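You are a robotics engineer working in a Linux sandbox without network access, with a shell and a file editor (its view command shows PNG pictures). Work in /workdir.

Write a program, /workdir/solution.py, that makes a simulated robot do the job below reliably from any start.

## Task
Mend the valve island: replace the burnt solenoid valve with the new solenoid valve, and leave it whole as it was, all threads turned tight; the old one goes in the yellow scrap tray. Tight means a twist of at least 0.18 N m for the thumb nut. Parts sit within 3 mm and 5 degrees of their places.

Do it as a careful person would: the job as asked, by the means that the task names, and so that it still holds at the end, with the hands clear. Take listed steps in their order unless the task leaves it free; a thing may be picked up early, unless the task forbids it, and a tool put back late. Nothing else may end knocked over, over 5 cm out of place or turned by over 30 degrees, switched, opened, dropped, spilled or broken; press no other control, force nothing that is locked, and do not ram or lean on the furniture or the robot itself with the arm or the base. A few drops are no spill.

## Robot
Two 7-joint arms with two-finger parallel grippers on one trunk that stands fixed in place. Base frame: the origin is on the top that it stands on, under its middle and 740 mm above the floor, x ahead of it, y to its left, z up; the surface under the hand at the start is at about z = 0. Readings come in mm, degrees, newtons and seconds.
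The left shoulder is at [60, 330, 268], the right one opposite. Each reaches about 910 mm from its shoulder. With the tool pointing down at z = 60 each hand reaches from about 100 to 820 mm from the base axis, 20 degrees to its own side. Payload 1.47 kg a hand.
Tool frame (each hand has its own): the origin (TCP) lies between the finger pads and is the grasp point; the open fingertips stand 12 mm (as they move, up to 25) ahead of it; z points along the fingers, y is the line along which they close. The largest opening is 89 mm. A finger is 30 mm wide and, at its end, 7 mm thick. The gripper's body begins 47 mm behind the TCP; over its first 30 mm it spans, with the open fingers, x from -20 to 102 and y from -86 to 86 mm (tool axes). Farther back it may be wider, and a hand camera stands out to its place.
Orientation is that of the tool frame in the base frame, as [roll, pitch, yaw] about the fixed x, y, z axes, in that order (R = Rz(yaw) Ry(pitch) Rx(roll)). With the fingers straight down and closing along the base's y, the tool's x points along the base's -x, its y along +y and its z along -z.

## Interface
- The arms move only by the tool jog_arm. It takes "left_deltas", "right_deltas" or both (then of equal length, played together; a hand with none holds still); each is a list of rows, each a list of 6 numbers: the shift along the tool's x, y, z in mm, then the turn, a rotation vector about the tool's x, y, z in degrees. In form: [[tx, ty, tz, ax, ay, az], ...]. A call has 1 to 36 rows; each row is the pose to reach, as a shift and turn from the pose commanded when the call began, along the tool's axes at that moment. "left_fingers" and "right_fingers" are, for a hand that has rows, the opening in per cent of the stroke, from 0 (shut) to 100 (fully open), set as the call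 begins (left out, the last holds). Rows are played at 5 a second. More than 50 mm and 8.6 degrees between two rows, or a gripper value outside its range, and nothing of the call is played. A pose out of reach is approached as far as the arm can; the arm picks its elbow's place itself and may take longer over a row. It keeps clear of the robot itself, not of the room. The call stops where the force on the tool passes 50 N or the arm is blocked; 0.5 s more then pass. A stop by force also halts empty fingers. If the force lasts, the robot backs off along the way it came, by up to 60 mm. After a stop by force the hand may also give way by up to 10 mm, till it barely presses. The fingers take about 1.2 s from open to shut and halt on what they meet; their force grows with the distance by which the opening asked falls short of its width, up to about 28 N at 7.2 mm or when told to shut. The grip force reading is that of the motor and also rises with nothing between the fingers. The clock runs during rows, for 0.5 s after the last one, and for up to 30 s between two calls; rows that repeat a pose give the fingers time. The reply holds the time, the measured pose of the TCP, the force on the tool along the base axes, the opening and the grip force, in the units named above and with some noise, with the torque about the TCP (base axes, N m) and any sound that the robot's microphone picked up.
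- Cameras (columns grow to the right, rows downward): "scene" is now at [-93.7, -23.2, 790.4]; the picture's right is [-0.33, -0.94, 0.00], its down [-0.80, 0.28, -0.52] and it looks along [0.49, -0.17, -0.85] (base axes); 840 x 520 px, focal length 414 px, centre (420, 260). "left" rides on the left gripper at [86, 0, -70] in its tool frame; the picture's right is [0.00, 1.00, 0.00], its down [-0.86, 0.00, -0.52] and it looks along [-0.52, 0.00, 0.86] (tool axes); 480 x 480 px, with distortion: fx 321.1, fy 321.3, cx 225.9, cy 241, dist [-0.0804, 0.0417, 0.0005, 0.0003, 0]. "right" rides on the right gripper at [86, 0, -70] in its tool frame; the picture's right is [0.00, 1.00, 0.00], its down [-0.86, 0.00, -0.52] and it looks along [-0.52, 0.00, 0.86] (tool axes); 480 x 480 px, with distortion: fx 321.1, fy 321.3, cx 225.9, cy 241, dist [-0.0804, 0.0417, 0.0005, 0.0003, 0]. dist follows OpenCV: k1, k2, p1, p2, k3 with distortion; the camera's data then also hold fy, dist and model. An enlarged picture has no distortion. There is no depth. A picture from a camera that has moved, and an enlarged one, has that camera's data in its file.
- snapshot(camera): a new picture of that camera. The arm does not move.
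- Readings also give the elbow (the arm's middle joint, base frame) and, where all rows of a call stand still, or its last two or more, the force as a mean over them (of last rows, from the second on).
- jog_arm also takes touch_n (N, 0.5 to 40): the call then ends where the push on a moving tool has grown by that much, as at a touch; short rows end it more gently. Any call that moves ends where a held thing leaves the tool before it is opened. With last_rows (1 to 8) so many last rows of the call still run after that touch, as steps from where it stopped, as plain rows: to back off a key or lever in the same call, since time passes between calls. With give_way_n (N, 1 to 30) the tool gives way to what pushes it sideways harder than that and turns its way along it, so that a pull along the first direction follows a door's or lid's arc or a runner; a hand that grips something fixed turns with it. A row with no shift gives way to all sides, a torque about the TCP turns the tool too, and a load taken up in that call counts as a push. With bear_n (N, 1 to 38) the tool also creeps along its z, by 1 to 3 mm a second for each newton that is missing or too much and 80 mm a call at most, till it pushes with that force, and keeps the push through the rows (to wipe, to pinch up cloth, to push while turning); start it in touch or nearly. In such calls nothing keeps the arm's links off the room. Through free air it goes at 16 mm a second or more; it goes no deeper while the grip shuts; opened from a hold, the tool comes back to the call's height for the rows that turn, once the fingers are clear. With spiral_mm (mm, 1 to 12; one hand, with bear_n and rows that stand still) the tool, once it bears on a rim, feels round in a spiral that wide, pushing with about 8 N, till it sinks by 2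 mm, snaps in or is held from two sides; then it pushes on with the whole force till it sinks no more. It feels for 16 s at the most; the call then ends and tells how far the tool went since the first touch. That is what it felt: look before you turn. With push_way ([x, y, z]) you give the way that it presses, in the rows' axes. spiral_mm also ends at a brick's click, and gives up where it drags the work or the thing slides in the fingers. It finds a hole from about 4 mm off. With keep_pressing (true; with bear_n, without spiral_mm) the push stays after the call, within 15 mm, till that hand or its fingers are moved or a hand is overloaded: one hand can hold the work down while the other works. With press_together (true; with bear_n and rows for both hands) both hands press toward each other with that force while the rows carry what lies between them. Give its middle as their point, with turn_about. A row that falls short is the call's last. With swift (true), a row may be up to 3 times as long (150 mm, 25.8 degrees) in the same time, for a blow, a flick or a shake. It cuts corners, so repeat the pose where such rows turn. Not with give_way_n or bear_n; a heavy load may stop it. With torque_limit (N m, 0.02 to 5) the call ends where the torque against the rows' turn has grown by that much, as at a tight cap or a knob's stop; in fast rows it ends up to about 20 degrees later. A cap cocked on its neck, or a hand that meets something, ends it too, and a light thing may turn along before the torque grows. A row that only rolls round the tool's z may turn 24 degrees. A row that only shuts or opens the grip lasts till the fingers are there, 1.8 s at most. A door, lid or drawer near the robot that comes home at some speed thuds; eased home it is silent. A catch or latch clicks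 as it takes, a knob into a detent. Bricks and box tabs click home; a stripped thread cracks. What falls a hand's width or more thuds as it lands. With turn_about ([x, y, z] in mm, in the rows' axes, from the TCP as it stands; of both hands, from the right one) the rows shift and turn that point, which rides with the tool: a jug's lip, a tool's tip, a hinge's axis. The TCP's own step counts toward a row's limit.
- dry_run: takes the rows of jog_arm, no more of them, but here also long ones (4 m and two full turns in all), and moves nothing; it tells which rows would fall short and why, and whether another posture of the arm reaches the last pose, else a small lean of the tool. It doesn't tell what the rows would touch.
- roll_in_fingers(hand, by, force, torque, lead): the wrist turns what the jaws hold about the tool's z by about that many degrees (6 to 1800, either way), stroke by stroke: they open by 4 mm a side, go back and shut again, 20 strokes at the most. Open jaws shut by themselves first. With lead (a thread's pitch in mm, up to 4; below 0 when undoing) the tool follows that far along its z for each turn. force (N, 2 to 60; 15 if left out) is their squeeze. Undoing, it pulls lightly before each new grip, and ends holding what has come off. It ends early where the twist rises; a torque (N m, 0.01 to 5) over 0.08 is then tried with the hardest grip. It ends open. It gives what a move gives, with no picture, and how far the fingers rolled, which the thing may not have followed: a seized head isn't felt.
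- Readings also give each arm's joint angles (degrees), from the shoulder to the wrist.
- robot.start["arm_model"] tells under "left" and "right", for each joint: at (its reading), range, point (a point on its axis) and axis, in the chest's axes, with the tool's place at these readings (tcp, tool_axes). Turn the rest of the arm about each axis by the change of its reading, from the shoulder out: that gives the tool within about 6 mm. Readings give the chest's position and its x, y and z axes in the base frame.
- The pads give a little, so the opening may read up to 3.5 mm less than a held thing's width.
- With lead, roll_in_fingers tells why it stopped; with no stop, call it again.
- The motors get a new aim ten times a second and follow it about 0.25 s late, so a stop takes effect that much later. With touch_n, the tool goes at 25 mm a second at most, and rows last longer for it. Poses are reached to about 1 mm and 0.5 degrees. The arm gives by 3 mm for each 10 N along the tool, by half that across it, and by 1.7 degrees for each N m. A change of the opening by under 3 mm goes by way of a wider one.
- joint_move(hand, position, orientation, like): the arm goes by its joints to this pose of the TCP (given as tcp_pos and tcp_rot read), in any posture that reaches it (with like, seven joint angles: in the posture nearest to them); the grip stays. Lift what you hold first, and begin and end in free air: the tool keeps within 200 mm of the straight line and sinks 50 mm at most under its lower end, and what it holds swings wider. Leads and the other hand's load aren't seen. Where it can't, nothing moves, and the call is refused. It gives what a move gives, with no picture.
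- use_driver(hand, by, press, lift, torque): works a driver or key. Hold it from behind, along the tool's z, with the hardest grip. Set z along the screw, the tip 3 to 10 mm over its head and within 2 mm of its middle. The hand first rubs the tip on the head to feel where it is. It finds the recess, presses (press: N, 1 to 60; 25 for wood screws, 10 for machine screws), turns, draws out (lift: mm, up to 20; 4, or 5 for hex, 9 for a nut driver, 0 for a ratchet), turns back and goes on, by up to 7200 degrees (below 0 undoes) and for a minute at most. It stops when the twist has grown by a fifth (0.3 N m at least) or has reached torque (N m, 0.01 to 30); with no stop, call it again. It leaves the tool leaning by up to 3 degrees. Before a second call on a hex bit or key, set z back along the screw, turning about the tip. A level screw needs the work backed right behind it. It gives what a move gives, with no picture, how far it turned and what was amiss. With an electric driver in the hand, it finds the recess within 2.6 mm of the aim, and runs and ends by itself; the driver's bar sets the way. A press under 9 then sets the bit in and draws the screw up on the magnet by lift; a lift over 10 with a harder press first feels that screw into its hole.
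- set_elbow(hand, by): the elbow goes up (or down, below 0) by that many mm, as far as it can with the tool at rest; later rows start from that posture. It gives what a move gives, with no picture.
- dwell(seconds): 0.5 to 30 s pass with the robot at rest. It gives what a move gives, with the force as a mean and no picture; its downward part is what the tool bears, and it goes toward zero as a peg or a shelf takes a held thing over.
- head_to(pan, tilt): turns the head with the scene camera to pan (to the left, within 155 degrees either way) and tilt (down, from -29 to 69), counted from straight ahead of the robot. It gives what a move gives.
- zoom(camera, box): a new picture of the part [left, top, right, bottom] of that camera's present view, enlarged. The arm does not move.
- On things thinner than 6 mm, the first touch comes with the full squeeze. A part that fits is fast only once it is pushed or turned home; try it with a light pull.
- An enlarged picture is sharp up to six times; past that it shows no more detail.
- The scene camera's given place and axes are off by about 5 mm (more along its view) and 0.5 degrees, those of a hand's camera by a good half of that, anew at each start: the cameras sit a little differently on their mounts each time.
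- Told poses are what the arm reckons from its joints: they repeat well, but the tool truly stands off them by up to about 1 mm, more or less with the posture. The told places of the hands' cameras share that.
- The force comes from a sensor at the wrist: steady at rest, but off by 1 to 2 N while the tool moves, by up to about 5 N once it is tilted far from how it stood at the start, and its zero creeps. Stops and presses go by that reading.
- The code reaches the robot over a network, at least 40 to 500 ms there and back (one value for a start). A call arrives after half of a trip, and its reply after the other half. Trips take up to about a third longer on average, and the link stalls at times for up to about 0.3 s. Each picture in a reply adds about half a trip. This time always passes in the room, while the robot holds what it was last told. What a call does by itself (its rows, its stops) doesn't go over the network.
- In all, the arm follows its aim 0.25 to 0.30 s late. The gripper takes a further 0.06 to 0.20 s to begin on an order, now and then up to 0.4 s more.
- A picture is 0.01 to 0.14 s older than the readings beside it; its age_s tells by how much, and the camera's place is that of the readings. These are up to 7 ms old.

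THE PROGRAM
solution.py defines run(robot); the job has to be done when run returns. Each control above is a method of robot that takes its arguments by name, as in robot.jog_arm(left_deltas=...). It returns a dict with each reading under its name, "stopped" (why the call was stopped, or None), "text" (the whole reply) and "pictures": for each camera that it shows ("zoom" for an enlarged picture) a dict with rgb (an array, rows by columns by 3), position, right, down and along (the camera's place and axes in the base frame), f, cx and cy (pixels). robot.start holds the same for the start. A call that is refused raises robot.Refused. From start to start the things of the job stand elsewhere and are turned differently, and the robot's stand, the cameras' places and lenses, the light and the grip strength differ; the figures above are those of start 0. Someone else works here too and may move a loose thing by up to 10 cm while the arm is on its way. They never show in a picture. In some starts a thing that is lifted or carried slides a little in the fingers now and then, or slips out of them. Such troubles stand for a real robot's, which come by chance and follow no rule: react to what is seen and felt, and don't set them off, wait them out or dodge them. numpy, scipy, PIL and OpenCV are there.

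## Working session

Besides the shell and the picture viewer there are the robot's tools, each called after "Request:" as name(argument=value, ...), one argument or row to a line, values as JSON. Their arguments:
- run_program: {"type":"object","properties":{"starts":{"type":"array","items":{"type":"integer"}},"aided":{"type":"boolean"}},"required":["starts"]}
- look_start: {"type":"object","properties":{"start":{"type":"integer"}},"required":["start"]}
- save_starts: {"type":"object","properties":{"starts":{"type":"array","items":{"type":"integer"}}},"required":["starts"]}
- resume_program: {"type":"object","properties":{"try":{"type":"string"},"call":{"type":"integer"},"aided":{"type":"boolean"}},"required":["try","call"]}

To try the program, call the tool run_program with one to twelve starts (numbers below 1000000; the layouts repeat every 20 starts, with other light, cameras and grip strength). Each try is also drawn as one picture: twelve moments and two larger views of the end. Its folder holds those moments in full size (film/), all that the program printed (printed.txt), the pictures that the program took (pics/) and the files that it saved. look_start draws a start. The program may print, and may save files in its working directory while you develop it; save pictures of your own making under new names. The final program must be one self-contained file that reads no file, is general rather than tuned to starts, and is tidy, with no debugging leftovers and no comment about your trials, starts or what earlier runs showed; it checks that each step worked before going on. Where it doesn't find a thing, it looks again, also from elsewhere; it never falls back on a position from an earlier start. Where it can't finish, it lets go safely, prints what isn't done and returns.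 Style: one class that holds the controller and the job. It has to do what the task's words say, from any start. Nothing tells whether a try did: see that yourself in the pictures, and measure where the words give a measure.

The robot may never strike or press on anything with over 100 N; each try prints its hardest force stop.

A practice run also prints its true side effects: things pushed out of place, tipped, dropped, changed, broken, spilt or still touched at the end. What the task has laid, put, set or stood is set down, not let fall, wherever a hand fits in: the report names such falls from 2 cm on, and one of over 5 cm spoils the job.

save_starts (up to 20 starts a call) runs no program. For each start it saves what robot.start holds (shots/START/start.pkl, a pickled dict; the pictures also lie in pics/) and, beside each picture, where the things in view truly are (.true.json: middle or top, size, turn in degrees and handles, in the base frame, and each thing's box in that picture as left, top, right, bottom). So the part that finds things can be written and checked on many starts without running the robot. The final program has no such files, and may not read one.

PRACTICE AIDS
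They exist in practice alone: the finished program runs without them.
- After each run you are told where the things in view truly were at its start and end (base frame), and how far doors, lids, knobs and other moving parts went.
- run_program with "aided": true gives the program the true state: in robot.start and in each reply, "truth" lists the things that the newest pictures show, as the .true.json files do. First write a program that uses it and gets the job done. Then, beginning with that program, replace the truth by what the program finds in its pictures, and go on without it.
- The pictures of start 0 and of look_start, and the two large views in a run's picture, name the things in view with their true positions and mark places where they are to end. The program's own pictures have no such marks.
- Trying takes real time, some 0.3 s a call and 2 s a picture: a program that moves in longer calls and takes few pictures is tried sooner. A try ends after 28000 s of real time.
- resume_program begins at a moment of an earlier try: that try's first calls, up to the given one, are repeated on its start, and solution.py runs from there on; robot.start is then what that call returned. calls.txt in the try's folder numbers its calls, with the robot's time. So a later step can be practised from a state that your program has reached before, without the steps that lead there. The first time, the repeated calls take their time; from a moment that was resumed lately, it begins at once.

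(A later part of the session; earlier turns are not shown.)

```bash
cd /workdir && cat src/a_head.py && cat src/c_vision.py
```

```text
"""Mend the valve island: swap the burnt solenoid valve for the new one.

Lengths are in mm, angles in degrees, and poses are 4 x 4 matrices in the base frame.
The island's frame lies on the table under the middle of the clamp bar, with x from
valve A to valve E and y toward the contact bridge. A part's frame lies under its foot.
"""
import itertools

import cv2
import numpy as np
from scipy.optimize import least_squares
from scipy.spatial.transform import Rotation

inv = np.linalg.inv
norm = np.linalg.norm


def frame(x=0.0, y=0.0, z=0.0, rx=0.0, ry=0.0, rz=0.0):
    """The pose made of a shift and a rotation vector."""
    pose = np.eye(4)
    pose[:3, :3] = Rotation.from_rotvec([rx, ry, rz], degrees=True).as_matrix()
    pose[:3, 3] = x, y, z
    return pose


def unframe(pose):
    return np.r_[pose[:3, 3], Rotation.from_matrix(pose[:3, :3]).as_rotvec(degrees=True)]


def apply(pose, points):
    return np.asarray(points, float) @ pose[:3, :3].T + pose[:3, 3]


def raised(pose, by):
    return frame(z=by) @ pose


def wrap(angle):
    return (angle + 180.0) % 360.0 - 180.0


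def bearing(vector):
    return np.degrees(np.arctan2(vector[1], vector[0]))


def block(low, high, bevel=0.0):
    """The corners of a box with bevelled edges."""
    low, high = np.array(low, float), np.array(high, float)
    signs = np.array(list(itertools.product((-1, 1), repeat=3)))
    halves = [(high - low) / 2 - bevel * (1 - axis) for axis in np.eye(3)]
    return np.unique(np.vstack([(low + high) / 2 + signs * half for half in halves]), axis=0)


def drum(x, y, *rings):
    """The points of upright circles, each given as (radius, height)."""
    turn = np.linspace(0, 2 * np.pi, 24, endpoint=False)
    return np.vstack([np.c_[x + r * np.cos(turn), y + r * np.sin(turn), 0 * turn + z] for r, z in rings])


def moved(shape, pose):
    return [(hue, apply(pose, points), solid) for hue, points, solid in shape]


# A shape is a list of convex marks: (what sets it off from its surround, its points, is it solid).
YELLOW, RED, BLUE, LIGHT, DARK, ANY = range(6)
SLOTS = (-64, -32, 0, 32, 64)
STUDS = (-112, 112)


def valve_shape(body_hue):
    return [(body_hue, block((-10, -28, 9.5), (10, 28, 33), 1.5), True),
            (DARK if body_hue == BLUE else ANY, block((-10, 6, 33), (10, 28, 49), 1.5), True),
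            (LIGHT, block((-5.6, 13, 49.2), (-2.4, 21, 49.2)), False),
            (LIGHT, block((2.4, 13, 49.2), (5.6, 21, 49.2)), False),
            (YELLOW, drum(0, -14, (4, 1), (4, 9), (3, 0)), True),
            (YELLOW, drum(0, 14, (3, 1), (3, 9), (2, 0)), True)]


SHAPES = {
    "bridge": [(ANY, block((-96, -10, 10), (96, 10, 28), 2), True),
               (YELLOW, drum(-88, 0, (3, 1), (3, 10), (2, 0)), True),
               (YELLOW, drum(88, 0, (2, 1), (2, 10), (1.2, 0)), True)]
              + [(YELLOW, drum(x + 7, 0, (2, 28.2)), False) for x in SLOTS]
              + [(LIGHT, block((x - 10, -6, 28), (x + 2, 6, 28)), False) for x in SLOTS],
    "bar": [(RED, block((-25, -6, 6), (25, 6, 22), 2.5), True),
            (ANY, block((-124, -8, 0), (124, 8, 6)), True)]
           + [(DARK, drum(x, 0, (4, 6)), False) for x in STUDS],
    "nut": [(YELLOW, drum(0, 0, (11.8, 4), (12.7, 5), (12.7, 14), (11.8, 15)), True),
            (DARK, drum(0, 0, (3.2, 15)), False),
            (YELLOW, drum(0, 0, (7, 0), (7, 4)), True)],
    "new valve": valve_shape(BLUE),
    "old valve": valve_shape(ANY),
    "tray": [(YELLOW, np.vstack([block((-65, -75, 30), (65, 75, 30)), block((-60, -70, 0), (60, 70, 0))]), True)],
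}
    # ------------------------------------------------------------------ seeing

    def make_view(self, picture, hand=None):
        """A picture with its camera's pose, its colour channels and the fingers in it."""
        rgb = cv2.GaussianBlur(picture["rgb"].astype(np.float32), (0, 0), 1.0)
        tint = rgb / (rgb.mean(2, keepdims=True) + 1)
        greyish = np.ptp(tint, axis=2) < 0.45
        if greyish.mean() > 0.1:
            rgb /= np.maximum(np.median(tint[greyish], axis=0), 0.5)
        r, g, b = rgb.transpose(2, 0, 1)
        top = rgb.max(2) + 20
        light = np.log(rgb.mean(2) + 15)
        light = (light - np.median(light)) / 0.5
        channels = np.dstack([(np.minimum(r, g) - b) / top / 0.3, (r - np.maximum(g, b)) / top / 0.4,
                              (b - np.maximum(r, (r + g) / 2)) / top / 0.3, light])
        channels[..., :3] = np.maximum(channels[..., :3], 0)
        told = np.eye(4)
        axes = np.array([picture["right"], picture["down"], picture["along"]]).T
        told[:3, :3], told[:3, 3] = Rotation.from_matrix(axes).as_matrix(), picture["position"]
        view = {"told": told, "camera": told, "f": picture["f"], "centre": np.array([picture["cx"], picture["cy"]]),
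                "channels": channels.astype(np.float32), "size": np.array(rgb.shape[1::-1]), "hiding": []}
        if hand:
            half = self.reading[hand + "_opening"] / 2
            tip = self.tip_reach(2 * half)
            fingers = [((-16, half, tip - 44), (16, half + 8, tip + 1)), ((-11, half, -60), (11, half + 15, tip - 9)),
                       ((-12, half, -60), (12, half + 50, tip - 38))]
            view["camera"] = told @ self.mount[hand]
            view["hiding"] = [(self.tool(hand) @ side, np.array(box, float))
                              for side in (np.eye(4), frame(rz=180)) for box in fingers]
        return view

    @staticmethod
    def project(view, points):
        """The pixels of points that are given in the camera's frame."""
        return view["centre"] + view["f"] * points[..., :2] / np.maximum(points[..., 2:], 1.0)

    @staticmethod
    def cast(view, pixels, height):
        """Where the rays through these pixels come down to a height."""
        flat = (np.asarray(pixels, float) - view["centre"]) / view["f"]
        rays = np.concatenate([flat, np.ones_like(flat[..., :1])], -1) @ view["camera"][:3, :3].T
        eye = view["camera"][:3, 3]
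        return eye + rays * (height - eye[2]) / np.minimum(rays[..., 2:], -1e-3)

    @staticmethod
    def sample(view, pixels):
        """The channels at these pixels."""
        flat = pixels.reshape(-1, 2).astype(np.float32)
        count = len(flat)
        flat = np.resize(flat, (count // 512 + 1, 512, 2))
        values = cv2.remap(view["channels"], flat, None, cv2.INTER_LINEAR, borderMode=cv2.BORDER_REPLICATE)
        return values.reshape(-1, 4)[:count].reshape(*pixels.shape[:-1], 4)

    @staticmethod
    def in_picture(view, pixels, margin=3):
        return np.all((pixels > margin) & (pixels < view["size"] - 1 - margin), axis=-1)

    @staticmethod
    def behind(points, eye, box):
        """Which of the points a box hides from the eye, all in the box's frame."""
        way = eye - points
        way[np.abs(way) < 1e-9] = 1e-9
        ends = (box[:, None] - points) / way
        return np.maximum(ends.min(0).max(1), 0) < np.minimum(ends.max(0).min(1), 1)

    def outline(self, view, shape, pose):
        """Visible points on the outlines of a shape's marks, with their outward normals and hues."""
        to_camera = inv(view["camera"]) @ pose
        found = []
        for index, (hue, points, _) in enumerate(shape):
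            seen = apply(to_camera, points)
            if seen[:, 2].min() < 15:
                continue
            pixels = self.project(view, seen)
            hull = cv2.convexHull(pixels.astype(np.float32), returnPoints=False)[:, 0]
            sides = pixels[np.roll(hull, -1)] - pixels[hull]
            lengths = np.maximum(norm(sides, axis=1), 1e-6)
            total = lengths.sum()
            count = int(np.clip(total / 8, 12, 64))
            along = (np.arange(count) + 0.5) * total / count
            side = np.searchsorted(np.cumsum(lengths), along)
            share = ((along - np.cumsum(lengths)[side]) / lengths[side] + 1)[:, None]
            places = points[hull[side]] * (1 - share) + points[np.roll(hull, -1)[side]] * share
            normals = sides[side][:, ::-1] * [1, -1] / lengths[side, None]
            found.append(np.c_[places, normals, np.full(count, hue), np.full(count, index)])
        found = np.vstack(found + [np.zeros((0, 7))])
        places = found[:, :3]
        keep = self.in_picture(view, self.project(view, apply(to_camera, places)))
        for index, (_, points, solid) in enumerate(shape):
            if solid:
                box = np.array([points.min(0) + 0.6, points.max(0) - 0.6])
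                keep &= (found[:, 6] == index) | ~self.behind(places, inv(to_camera)[:3, 3], box)
        for place, box in view["hiding"]:
            keep &= ~self.behind(apply(inv(place) @ pose, places), apply(inv(place), view["camera"][:3, 3]), box)
        return places[keep], found[keep, 3:5], found[keep, 5].astype(int)

    def edges(self, view, shape, pose, reach):
        """For each outline point the best edge within reach (mm) of it, and how clear that edge is."""
        places, normals, hues = self.outline(view, shape, pose)
        seen = apply(inv(view["camera"]) @ pose, places)
        pixels = self.project(view, seen)
        scale = view["f"] / seen[:, 2]
        steps = np.linspace(-1, 1, 41)
        offsets = steps * np.maximum(reach * scale, 2.0)[:, None]
        gap = np.maximum(2.0, 0.15 * reach * scale)[:, None]
        inner, outer = (self.sample(view, pixels[:, None] + normals[:, None] * (offsets + sign * gap)[..., None])
                        for sign in (-1, 1))
        drop = inner - outer
        drop = np.dstack([drop, -drop[..., LIGHT], norm(drop * [0.7, 0.7, 0.7, 1.5], axis=2)])
        drop = drop[np.arange(len(hues)), :, hues]
        strength = np.tanh(np.maximum(drop, 0) / 0.8) * np.exp(-0.7 * steps ** 2)
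        peak = strength.argmax(1)
        near = np.abs(offsets - np.take_along_axis(offsets, peak[:, None], 1)) <= 1.5 * gap
        weights = near * np.maximum(drop - 0.6 * np.take_along_axis(drop, peak[:, None], 1), 0) + 1e-9
        offset = (weights * offsets).sum(1) / weights.sum(1)
        return {"places": places, "normals": normals, "hues": hues, "scale": scale, "miss": offset / scale,
                "pixels": pixels + normals * offset[:, None],
                "clear": np.clip(np.take_along_axis(drop, peak[:, None], 1)[:, 0] / 0.3, 0, 1)}

    def fit(self, views, shape, model, spread, reaches=(4, 2.5, 1.5, 0.8)):
        """Fit model(x, view) -> (pose of the shape, pose of the camera) to the edges in the views.

        spread is how far each of x is expected to lie from zero. Returns x and the share
        of the outline that the pictures bear out.
        """
        spread = np.array(spread, float)
        x = np.zeros(len(spread))

        def measure(reach):
            poses = [model(x, view) for view in views]
            return [self.edges({**view, "camera": camera}, shape, pose, reach)
                    for view, (pose, camera) in zip(views, poses)]

        def misfit(x, found, soft):
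            rows = []
            for view, edge in zip(views, found):
                pose, camera = model(x, view)
                gap = self.project(view, apply(inv(camera) @ pose, edge["places"])) - edge["pixels"]
                gap = (gap * edge["normals"]).sum(1) / edge["scale"] / soft
                rows.append(edge["clear"] * np.sign(gap) * np.sqrt(np.log1p(gap ** 2)))
            return np.concatenate(rows + [x / spread])

        for reach in reaches:
            x = least_squares(misfit, x, args=(measure(reach), reach / 4), x_scale=spread, max_nfev=12).x
        found = measure(1.5 * reaches[-1])
        borne = np.concatenate([edge["clear"] * (np.abs(edge["miss"]) < 0.8 * reaches[-1]) for edge in found])
        return x, borne.sum() / (len(borne) + 10)

    def fit_flat(self, view, shape, guess, reaches=(4, 2.5, 1.5, 0.8)):
        """Refine the pose of a shape that may only have been pushed and turned on its support."""
        def model(x, view):
            return frame(*guess[:3, 3]) @ frame(x[0], x[1], rz=x[2]) @ frame(*-guess[:3, 3]) @ guess, view["camera"]
        x, score = self.fit([view], shape, model, (10, 10, 10), reaches)
        return model(x, view)[0], score

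    def fit_free(self, view, shape, guess, axes, spread, reaches=(4, 2.5, 1.5, 0.8)):
        """Refine a pose by shifts along and turns about the given axes."""
        def model(x, view):
            return axes @ frame(*x) @ inv(axes) @ guess, view["camera"]
        x, score = self.fit([view], shape, model, spread, reaches)
        return model(x, view)[0], score

    def blobs(self, view, hue, height):
        """The patches of a hue, as (place at that height, area in square mm)."""
        mask = (view["channels"][..., hue] > 0.55).astype(np.uint8)
        _, _, stats, middles = cv2.connectedComponentsWithStats(mask)
        places = self.cast(view, middles[1:], height)
        areas = stats[1:, 4] * (apply(inv(view["camera"]), places)[:, 2] / view["f"]) ** 2
        return [(place, area) for place, area, count in zip(places, areas, stats[1:, 4]) if count >= 6]

    def guesses(self, view, shape, rest, around, radius, count):
        """The likeliest poses of a resting shape: one of its coloured marks is laid on a patch of that hue."""
        shape = moved(shape, rest)
        inner = [(hue, points.mean(0) + 0.6 * (points - points.mean(0))[::max(1, len(points) // 12)])
                 for hue, points, _ in shape if hue != ANY]
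        turns = np.arange(0, 360, 1.5)
        spins = Rotation.from_euler("z", turns[:, None], degrees=True).as_matrix()
        to_camera = inv(view["camera"])
        ranked = []
        for hue, points, _ in shape:
            if hue > BLUE:
                continue
            middle, sizes = points.mean(0), np.sort(np.ptp(points, axis=0))
            for place, area in self.blobs(view, hue, middle[2]):
                if not 0.15 < area / (sizes[1] * sizes[2]) < 4 or norm((place - around)[:2]) > radius + norm(middle[:2]):
                    continue
                origins = place - spins @ middle
                score = np.zeros(len(turns))
                for kind, spots in inner:
                    pixels = self.project(view, apply(to_camera, origins[:, None] + spots @ spins.transpose(0, 2, 1)))
                    value = self.sample(view, pixels)[..., min(kind, LIGHT)] * (-1 if kind == DARK else 1)
                    value = np.where(self.in_picture(view, pixels), np.clip(value, 0, 1), 0.2)
                    score += value.mean(1) * (1.0 if kind <= BLUE else 0.5)
                score[norm((origins - around)[:, :2], axis=1) > radius] = -1
                for _ in range(3):
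                    best = score.argmax()
                    if score[best] > 0:
                        ranked.append((score[best], frame(*origins[best], rz=turns[best]) @ rest))
                    score[np.abs(wrap(turns - turns[best])) < 20] = -1
        kept = []
        for _, pose in sorted(ranked, key=lambda entry: -entry[0]):
            if len(kept) < count and all(norm(unframe(inv(other) @ pose)) > 6 for other in kept):
                kept.append(pose)
        return kept

    @staticmethod
    def tip_reach(opening):
        """How far the fingertips stand ahead of the TCP."""
        return np.interp(opening, (0, 20, 40, 62, 89), (24.6, 25.2, 24.0, 20.4, 12.4))
```

```bash
cd /workdir && cat tmp/base2.py && cat tmp/vt.py && cat tmp/t1.py && cat solution.py
```

```text
import numpy as np, cv2, pickle, json
from scipy.spatial.transform import Rotation as Rot
np.set_printoptions(precision=2,suppress=True)
def rpy(a): return Rot.from_euler('xyz',a,degrees=True).as_matrix()
def down(yaw,pitch=0.):
    c,s=np.cos(np.radians(yaw)),np.sin(np.radians(yaw))
    R=np.array([[c,s,0],[s,-c,0],[0,0,-1.]])
    return R@Rot.from_euler('y',pitch,degrees=True).as_matrix()
def proj(p,X):
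    d=np.array(X,float)-p['position']; x=d@p['right']/(d@p['along']); y=d@p['down']/(d@p['along'])
    if 'dist' in p:
        k1,k2=p['dist'][:2]; r=x*x+y*y; g=1+k1*r+k2*r*r; x*=g;y*=g
    return np.array([p['cx']+p['f']*x,p['cy']+p['f']*y])
class B:
    def __init__(s,robot,O=(309.6,-142.9),yaw=-45):
        s.r=robot; s.last=robot.start; s.cmd={h:s.pose(h) for h in('left','right')}
        s.O=np.r_[O,0]; s.yaw=yaw; s.RI=Rot.from_euler('z',yaw,degrees=True).as_matrix(); s.log=open('log.txt','w',buffering=1); s.n=0
    def W(s,*q): return s.O+s.RI@np.array(q,float)
    def L(s,p): return s.RI.T@(np.array(p,float)-s.O)
    def pose(s,h): return np.array(s.last[h+'_tcp_pos'],float),rpy(s.last[h+'_tcp_rot'])
    def call(s,name,**k):
        s.last={**s.last,**getattr(s.r,name)(**k)}; s.n+=1
        s.log.write(f'#{s.n} {name} { {a:b for a,b in k.items() if "deltas" not in a} }\n'+s.last['text']+'\n')
        return s.last
    def extra(s):
        return ' | '.join(l for l in s.last['text'].split('\n') if not l.startswith(('left_','right_','clock','chest','head')) and 'allow a turn' not in l)
    def show(s,h,tag=''):
        r=s.last;p,R=s.pose(h)
        print(f'#{s.n}',tag,s.L(p).round(1),np.round(np.array(r[h+'_tcp_rot'])-[0,0,s.yaw],1),'F',(s.RI.T@r[h+'_ft_force']).round(1),'T',(s.RI.T@r[h+'_ft_torque']).round(2),'op',r[h+'_opening'],r[h+'_grip_force'],s.extra()[:260])
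    def move(s,h,p=None,R=None,step=40,astep=8,hold=1,tag=None,**k):
        p0,R0=s.cmd[h]
        if R is None:R=R0
        if p is None:p=p0
        p=np.array(p,float)
        d=R0.T@(p-p0); rv=Rot.from_matrix(R0.T@R).as_rotvec(degrees=True)
        n=int(max(1,np.ceil(np.linalg.norm(d)/step),np.ceil(np.linalg.norm(rv)/astep)))
        rows=[list(np.r_[d,rv]*min(1,(i+1)/n)) for i in range(n+hold)]
        if 'f' in k: k[h+'_fingers']=k.pop('f')
        r=s.call('jog_arm',**{h+'_deltas':rows},**k)
        s.cmd[h]=(p,R)
        if r['stopped'] or 'bear_n' in k or 'give_way_n' in k or np.linalg.norm(s.pose(h)[0]-p)>8: s.cmd[h]=s.pose(h)
        if tag is not None or r['stopped']: s.show(h,tag)
        return r
    def go(s,h,q,yaw=None,**k): return s.move(h,s.W(*q),None if yaw is None else down(yaw+s.yaw),**k)
    def sync(s,h): s.cmd[h]=s.pose(h)
    def snap(s,c,name):
        r=s.call('snapshot',camera=c); p=r['pictures'][c]; s.save(p,name,c); return p
    def zoom(s,c,box,name):
        r=s.call('zoom',camera=c,box=box); p=r['pictures']['zoom']; s.save(p,name,c); return p
    def save(s,p,name,c):
        p=dict(p); p['truth']=s.last.get('truth')
        if c!='scene': p['tool']=s.pose(c)
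        cv2.imwrite(name+'.png',p['rgb'][:,:,::-1]); pickle.dump(p,open(name+'.pkl','wb'))
    def camto(s,h,target,dist,heading,elev):
        R=down(heading+180,0)@Rot.from_euler('y',-(58.8-elev),degrees=True).as_matrix()
        al=R@np.array([-0.5176,0,0.8556])
        c=np.array(target)-dist*al
        return c-R@np.array([86,0,-70.]),R
    def zoomat(s,c,X,w,name):
        p,R=s.pose(c)
        cam=dict(position=p+R@[86,0,-70],right=R@[0,1,0],down=R@[-.8556,0,-.5176],along=R@[-.5176,0,.8556],f=321,cx=226,cy=241,dist=[-.08,.04])
        u,v=proj(cam,X);u=np.clip(u,w,480-w);v=np.clip(v,w,480-w)
        return s.zoom(c,[int(u-w),int(v-w),int(u+w),int(v+w)],name)
def fk(m,q):
    R=np.eye(3);t=np.zeros(3);pts=[];axs=[]
    for p,a,q0,qq in zip(m['point'],m['axis'],m['at'],q):
        p=np.array(p);a=np.array(a)/np.linalg.norm(a)
        pts.append(R@p+t);axs.append(R@a)
        Ri=Rot.from_rotvec(a*np.radians(qq-q0)).as_matrix()
        t=t+R@(p-Ri@p);R=R@Ri
    return R@np.array(m['tcp'])+t,R@np.array(m['tool_axes']).T,np.array(pts),np.array(axs)
def ik(m,p,R):
    p=p-[0,0,268]; b=np.array(m['point'][0]); sg=np.sign(m['axis'][0][2])
    az=np.degrees(np.arctan2(*(p-200*R[:,2]-b)[1::-1])); hd=np.degrees(np.arctan2(R[1,0],R[0,0]))
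    q=np.array([sg*az,-20,0,130,0,70,-sg*((hd-az+180)%360-180)])
    for i in range(60):
        t,Q,P,A=fk(m,q); e=np.r_[(p-t)/200,Rot.from_matrix(R@Q.T).as_rotvec()]
        J=np.vstack([np.cross(A,t-P).T/200,A.T]);J[:,2]=0
        d=J.T@np.linalg.solve(J@J.T+1e-4*np.eye(6),e); q=q+np.degrees(d*min(1,.3/np.abs(d).max()))
        if np.abs(e).max()<1e-4:break
    return q
def jm(s,h,p,R):
    q=ik(s.r.start['arm_model'][h],np.array(p,float),R)
    s.call('joint_move',hand=h,position=list(map(float,p)),orientation=list(Rot.from_matrix(R).as_euler('xyz',degrees=True)),like=list(q))
    s.sync(h); s.show(h,'jm'); print(q.round(),s.last[h+'_joint angles'])
B.jm=jm
import sys,pickle,time
exec(open('/workdir/src/a_head.py').read()+"\nclass V:\n"+open('/workdir/src/c_vision.py').read())
np.set_printoptions(precision=2,suppress=True)
v=V(); v.mount={'h':np.eye(4)}
def load(path,op=89):
    p=pickle.load(open(path,'rb'))
    if 'tool' not in p: w=v.make_view(p); w['rgb']=p['rgb']; return w,p
    T=np.eye(4);T[:3,3],T[:3,:3]=p['tool']
    v.tool=lambda h:T; v.reading={'h_opening':p.get('opening',op)}
    w=v.make_view(p,'h'); w['rgb']=p['rgb']; w['tool']=T; return w,p
def draw(w,shape,pose,txt='',im=None):
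    im=w['rgb'][:,:,::-1].copy() if im is None else im
    if pose is not None:
        e=v.edges(w,shape,pose,1.2); px=v.project(w,apply(inv(w['camera'])@pose,e['places']))
        for q,c,m in zip(px,e['clear'],e['miss']): cv2.circle(im,(int(q[0]*16),int(q[1]*16)),20,(0,255,0) if c>.5 and abs(m)<.64 else (255,0,255),-1,cv2.LINE_AA,4)
    cv2.putText(im,txt,(5,20),0,.6,(0,0,255),2); return im
def sheet(ims,cols,sc=1,out='/workdir/tmp/a.png'):
    h=max(i.shape[0] for i in ims); w=max(i.shape[1] for i in ims)
    ims=[cv2.copyMakeBorder(i,0,h-i.shape[0],0,w-i.shape[1],0) for i in ims]
    while len(ims)%cols: ims.append(ims[0]*0)
    m=np.vstack([np.hstack(ims[i:i+cols]) for i in range(0,len(ims),cols)])
    cv2.imwrite(out,cv2.resize(m,None,fx=sc,fy=sc,interpolation=cv2.INTER_AREA))
exec(open('/workdir/tmp/vt.py').read())
ims=[]
for s in (3,4,7,12,9,21):
    d=f'runs/014_start{s}/'; v.mount['h']=np.eye(4)
    W=[load(d+f'cal{i}.pkl')[0] for i in range(5)]; w0,p=load(d+'nut0.pkl')
    bar=[t for t in p['truth'] if t['name']=='clamp bar'][0]; I0=frame(*bar['centre'][:2],rz=bar['yaw'])
    shape=moved(SHAPES['bridge'],frame(0,29,64))+moved(SHAPES['bar'][:1],frame(0,0,58))+sum([moved(SHAPES['nut'][:2],frame(x,0,64)) for x in STUDS],[])
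    t=time.time()
    g=v.guesses(W[0],SHAPES['bridge'],frame(z=64),apply(I0,[0,29,64]),30,3); r=[v.fit_flat(W[0],SHAPES['bridge'],q) for q in g]
    print(s,'first',[(unframe(inv(I0)@q)[[0,1,5]].round(1).tolist(),round(sc,2)) for q,sc in r],round(time.time()-t,2))
    W+=[w0,load(d+'nut1.pkl')[0]]
    m=lambda x,w:(I0@frame(x[6],x[7],rz=x[8]),w['told']@frame(*x[:6]))
    t=time.time();x,sc=v.fit(W,shape,m,(3,3,3,.3,.3,.3,10,10,3),(8,6,4,2.5,1.5,.8,.8)); print('  cal',x,round(sc,2),round(time.time()-t,2))
    v.mount['h']=frame(*x[:6]); I=m(x,W[0])[0]
    out=[]
    for n,k,g,op in (('nut0','nut',frame(112,0,64),89),('nut1','nut',frame(-112,0,64),89),('handle','bar',frame(0,0,58),89),('valves0','new valve',frame(0,12,25),89),('valves0','old valve',frame(32,12,25),89),('brg','bridge',frame(0,29,64),20)):
        w,_=load(d+n+'.pkl',op); q,sc=v.fit_flat(w,SHAPES[k],I@g@frame(1.5,-1.5)); out.append(f'{k[:5]} {unframe(inv(I@g)@q)[[0,1,5]]} {sc:.2f}')
        if s in(3,9) and n!='nut1' and k!='old valve': ims.append(draw(w,SHAPES[k],q))
    print('  ',*out)
    G=inv(w['tool'])@q
    for n in('brg','brh','brh2'):
        w,_=load(d+n+'.pkl',20); q,sc=v.fit_free(w,SHAPES['bridge'],w['tool']@G,w['tool']@frame(z=20),(5,.5,5,.5,5,.5)); print('   hand',unframe(inv(w['tool']@G)@q),round(sc,2),end='')
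    print()
sheet(ims,4,.8)
import numpy as np, cv2, pickle, json
from scipy.spatial.transform import Rotation as Rot
np.set_printoptions(precision=2,suppress=True)
def rpy(a): return Rot.from_euler('xyz',a,degrees=True).as_matrix()
def down(yaw,pitch=0.):
    c,s=np.cos(np.radians(yaw)),np.sin(np.radians(yaw))
    R=np.array([[c,s,0],[s,-c,0],[0,0,-1.]])
    return R@Rot.from_euler('y',pitch,degrees=True).as_matrix()
def proj(p,X):
    d=np.array(X,float)-p['position']; x=d@p['right']/(d@p['along']); y=d@p['down']/(d@p['along'])
    if 'dist' in p:
        k1,k2=p['dist'][:2]; r=x*x+y*y; g=1+k1*r+k2*r*r; x*=g;y*=g
    return np.array([p['cx']+p['f']*x,p['cy']+p['f']*y])
class B:
    def __init__(s,robot,O=(309.6,-142.9),yaw=-45):
        s.r=robot; s.last=robot.start; s.cmd={h:s.pose(h) for h in('left','right')}
        s.O=np.r_[O,0]; s.yaw=yaw; s.RI=Rot.from_euler('z',yaw,degrees=True).as_matrix(); s.log=open('log.txt','w',buffering=1); s.n=0
    def W(s,*q): return s.O+s.RI@np.array(q,float)
    def L(s,p): return s.RI.T@(np.array(p,float)-s.O)
    def pose(s,h): return np.array(s.last[h+'_tcp_pos'],float),rpy(s.last[h+'_tcp_rot'])
    def call(s,name,**k):
        s.last={**s.last,**getattr(s.r,name)(**k)}; s.n+=1
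        s.log.write(f'#{s.n} {name} { {a:b for a,b in k.items() if "deltas" not in a} }\n'+s.last['text']+'\n')
        return s.last
    def extra(s):
        return ' | '.join(l for l in s.last['text'].split('\n') if not l.startswith(('left_','right_','clock','chest','head')) and 'allow a turn' not in l)
    def show(s,h,tag=''):
        r=s.last;p,R=s.pose(h)
        print(f'#{s.n}',tag,s.L(p).round(1),np.round(np.array(r[h+'_tcp_rot'])-[0,0,s.yaw],1),'F',(s.RI.T@r[h+'_ft_force']).round(1),'T',(s.RI.T@r[h+'_ft_torque']).round(2),'op',r[h+'_opening'],r[h+'_grip_force'],s.extra()[:260])
    def move(s,h,p=None,R=None,step=40,astep=8,hold=1,tag=None,**k):
        p0,R0=s.cmd[h]
        if R is None:R=R0
        if p is None:p=p0
        p=np.array(p,float)
        d=R0.T@(p-p0); rv=Rot.from_matrix(R0.T@R).as_rotvec(degrees=True)
        n=int(max(1,np.ceil(np.linalg.norm(d)/step),np.ceil(np.linalg.norm(rv)/astep)))
        rows=[list(np.r_[d,rv]*min(1,(i+1)/n)) for i in range(n+hold)]
        if 'f' in k: k[h+'_fingers']=k.pop('f')
        r=s.call('jog_arm',**{h+'_deltas':rows},**k)
        s.cmd[h]=(p,R)
        if r['stopped'] or 'bear_n' in k or 'give_way_n' in k or np.linalg.norm(s.pose(h)[0]-p)>8: s.cmd[h]=s.pose(h)
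        if tag is not None or r['stopped']: s.show(h,tag)
        return r
    def go(s,h,q,yaw=None,**k): return s.move(h,s.W(*q),None if yaw is None else down(yaw+s.yaw),**k)
    def sync(s,h): s.cmd[h]=s.pose(h)
    def snap(s,c,name):
        r=s.call('snapshot',camera=c); p=r['pictures'][c]; s.save(p,name,c); return p
    def zoom(s,c,box,name):
        r=s.call('zoom',camera=c,box=box); p=r['pictures']['zoom']; s.save(p,name,c); return p
    def save(s,p,name,c):
        p=dict(p); p['truth']=s.last.get('truth')
        if c!='scene': p['tool']=s.pose(c)
        cv2.imwrite(name+'.png',p['rgb'][:,:,::-1]); pickle.dump(p,open(name+'.pkl','wb'))
    def camto(s,h,target,dist,heading,elev):
        R=down(heading+180,0)@Rot.from_euler('y',-(58.8-elev),degrees=True).as_matrix()
        al=R@np.array([-0.5176,0,0.8556])
        c=np.array(target)-dist*al
        return c-R@np.array([86,0,-70.]),R
    def zoomat(s,c,X,w,name):
        p,R=s.pose(c)
        cam=dict(position=p+R@[86,0,-70],right=R@[0,1,0],down=R@[-.8556,0,-.5176],along=R@[-.5176,0,.8556],f=321,cx=226,cy=241,dist=[-.08,.04])
        u,v=proj(cam,X);u=np.clip(u,w,480-w);v=np.clip(v,w,480-w)
        return s.zoom(c,[int(u-w),int(v-w),int(u+w),int(v+w)],name)
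def fk(m,q):
    R=np.eye(3);t=np.zeros(3);pts=[];axs=[]
    for p,a,q0,qq in zip(m['point'],m['axis'],m['at'],q):
        p=np.array(p);a=np.array(a)/np.linalg.norm(a)
        pts.append(R@p+t);axs.append(R@a)
        Ri=Rot.from_rotvec(a*np.radians(qq-q0)).as_matrix()
        t=t+R@(p-Ri@p);R=R@Ri
    return R@np.array(m['tcp'])+t,R@np.array(m['tool_axes']).T,np.array(pts),np.array(axs)
def ik(m,p,R):
    p=p-[0,0,268]; b=np.array(m['point'][0]); sg=np.sign(m['axis'][0][2])
    az=np.degrees(np.arctan2(*(p-200*R[:,2]-b)[1::-1])); hd=np.degrees(np.arctan2(R[1,0],R[0,0]))
    q=np.array([sg*az,-20,0,130,0,70,-sg*((hd-az+180)%360-180)])
    for i in range(60):
        t,Q,P,A=fk(m,q); e=np.r_[(p-t)/200,Rot.from_matrix(R@Q.T).as_rotvec()]
        J=np.vstack([np.cross(A,t-P).T/200,A.T]);J[:,2]=0
        d=J.T@np.linalg.solve(J@J.T+1e-4*np.eye(6),e); q=q+np.degrees(d*min(1,.3/np.abs(d).max()))
        if np.abs(e).max()<1e-4:break
    return q
def jm(s,h,p,R):
    q=ik(s.r.start['arm_model'][h],np.array(p,float),R)
    s.call('joint_move',hand=h,position=list(map(float,p)),orientation=list(Rot.from_matrix(R).as_euler('xyz',degrees=True)),like=list(q))
    s.sync(h); s.show(h,'jm'); print(q.round(),s.last[h+'_joint angles'])
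B.jm=jm
def run(robot):
    T={t['name']:t for t in robot.start['truth']}
    bar=T['clamp bar']
    b=B(robot,bar['centre'][:2],bar['yaw'])
    base={'left':np.array([60,330,0.]),'right':np.array([60,-330,0.])}
    h=min(base,key=lambda k:np.linalg.norm(base[k]-b.O)); o='left' if h=='right' else 'right'
    def park(k):
        p,R=b.pose(k); d=(p-base[k])*[1,1,0]; d/=np.linalg.norm(d)
        b.move(k,base[k]+280*d+[0,0,590],step=48,tag='park'); print(b.last[k+'_joint angles'],b.last[k+'_elbow'])
    park(o); park(h)
    b.snap('scene','scene')
    b.jm(h,b.W(-10,29,260),down(b.yaw+180))
    for i,(a,q,w) in enumerate([(180,(-10,29,200),130),(180,(0,29,135),190),(90,(0,20,190),150),(0,(0,29,135),190),(0,(10,29,200),130)]):
        b.go(h,q,a); b.zoomat(h,b.W(0,29,92),w,f'cal{i}')
    b.go(h,(112,0,150),0); b.zoomat(h,b.W(112,0,75),70,'nut0')
    b.go(h,(0,29,125),0,f=36); b.go(h,(0,29,106.5),touch_n=4); b.move(h,f=0,hold=0,tag='grip'); b.zoomat(h,b.W(0,29,92),200,'brg')
    b.go(h,(0,29,150),step=8,tag='up'); b.zoomat(h,b.W(0,29,135),200,'brh')
    b.go(h,(0,-150,150),0); b.zoomat(h,b.W(0,-150,135),200,'brh2')
    b.go(h,(0,-150,50));b.go(h,(0,-150,36),touch_n=2,step=2); b.move(h,f=45,hold=0)
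    b.go(h,(0,-150,130),f=100); b.zoomat(h,b.W(0,-150,28),170,'brt')
    b.go(h,(32,12,140),0);b.zoomat(h,b.W(16,12,74),130,'valves0')
    b.go(h,(0,12,190),90);b.zoomat(h,b.W(0,12,74),150,'valves1')
    b.go(h,(0,0,140),180);b.zoomat(h,b.W(0,0,74),110,'handle')
    b.go(h,(-112,0,150),180); b.zoomat(h,b.W(-112,0,75),70,'nut1')
    pickle.dump(robot.start,open('start.pkl','wb'))
```

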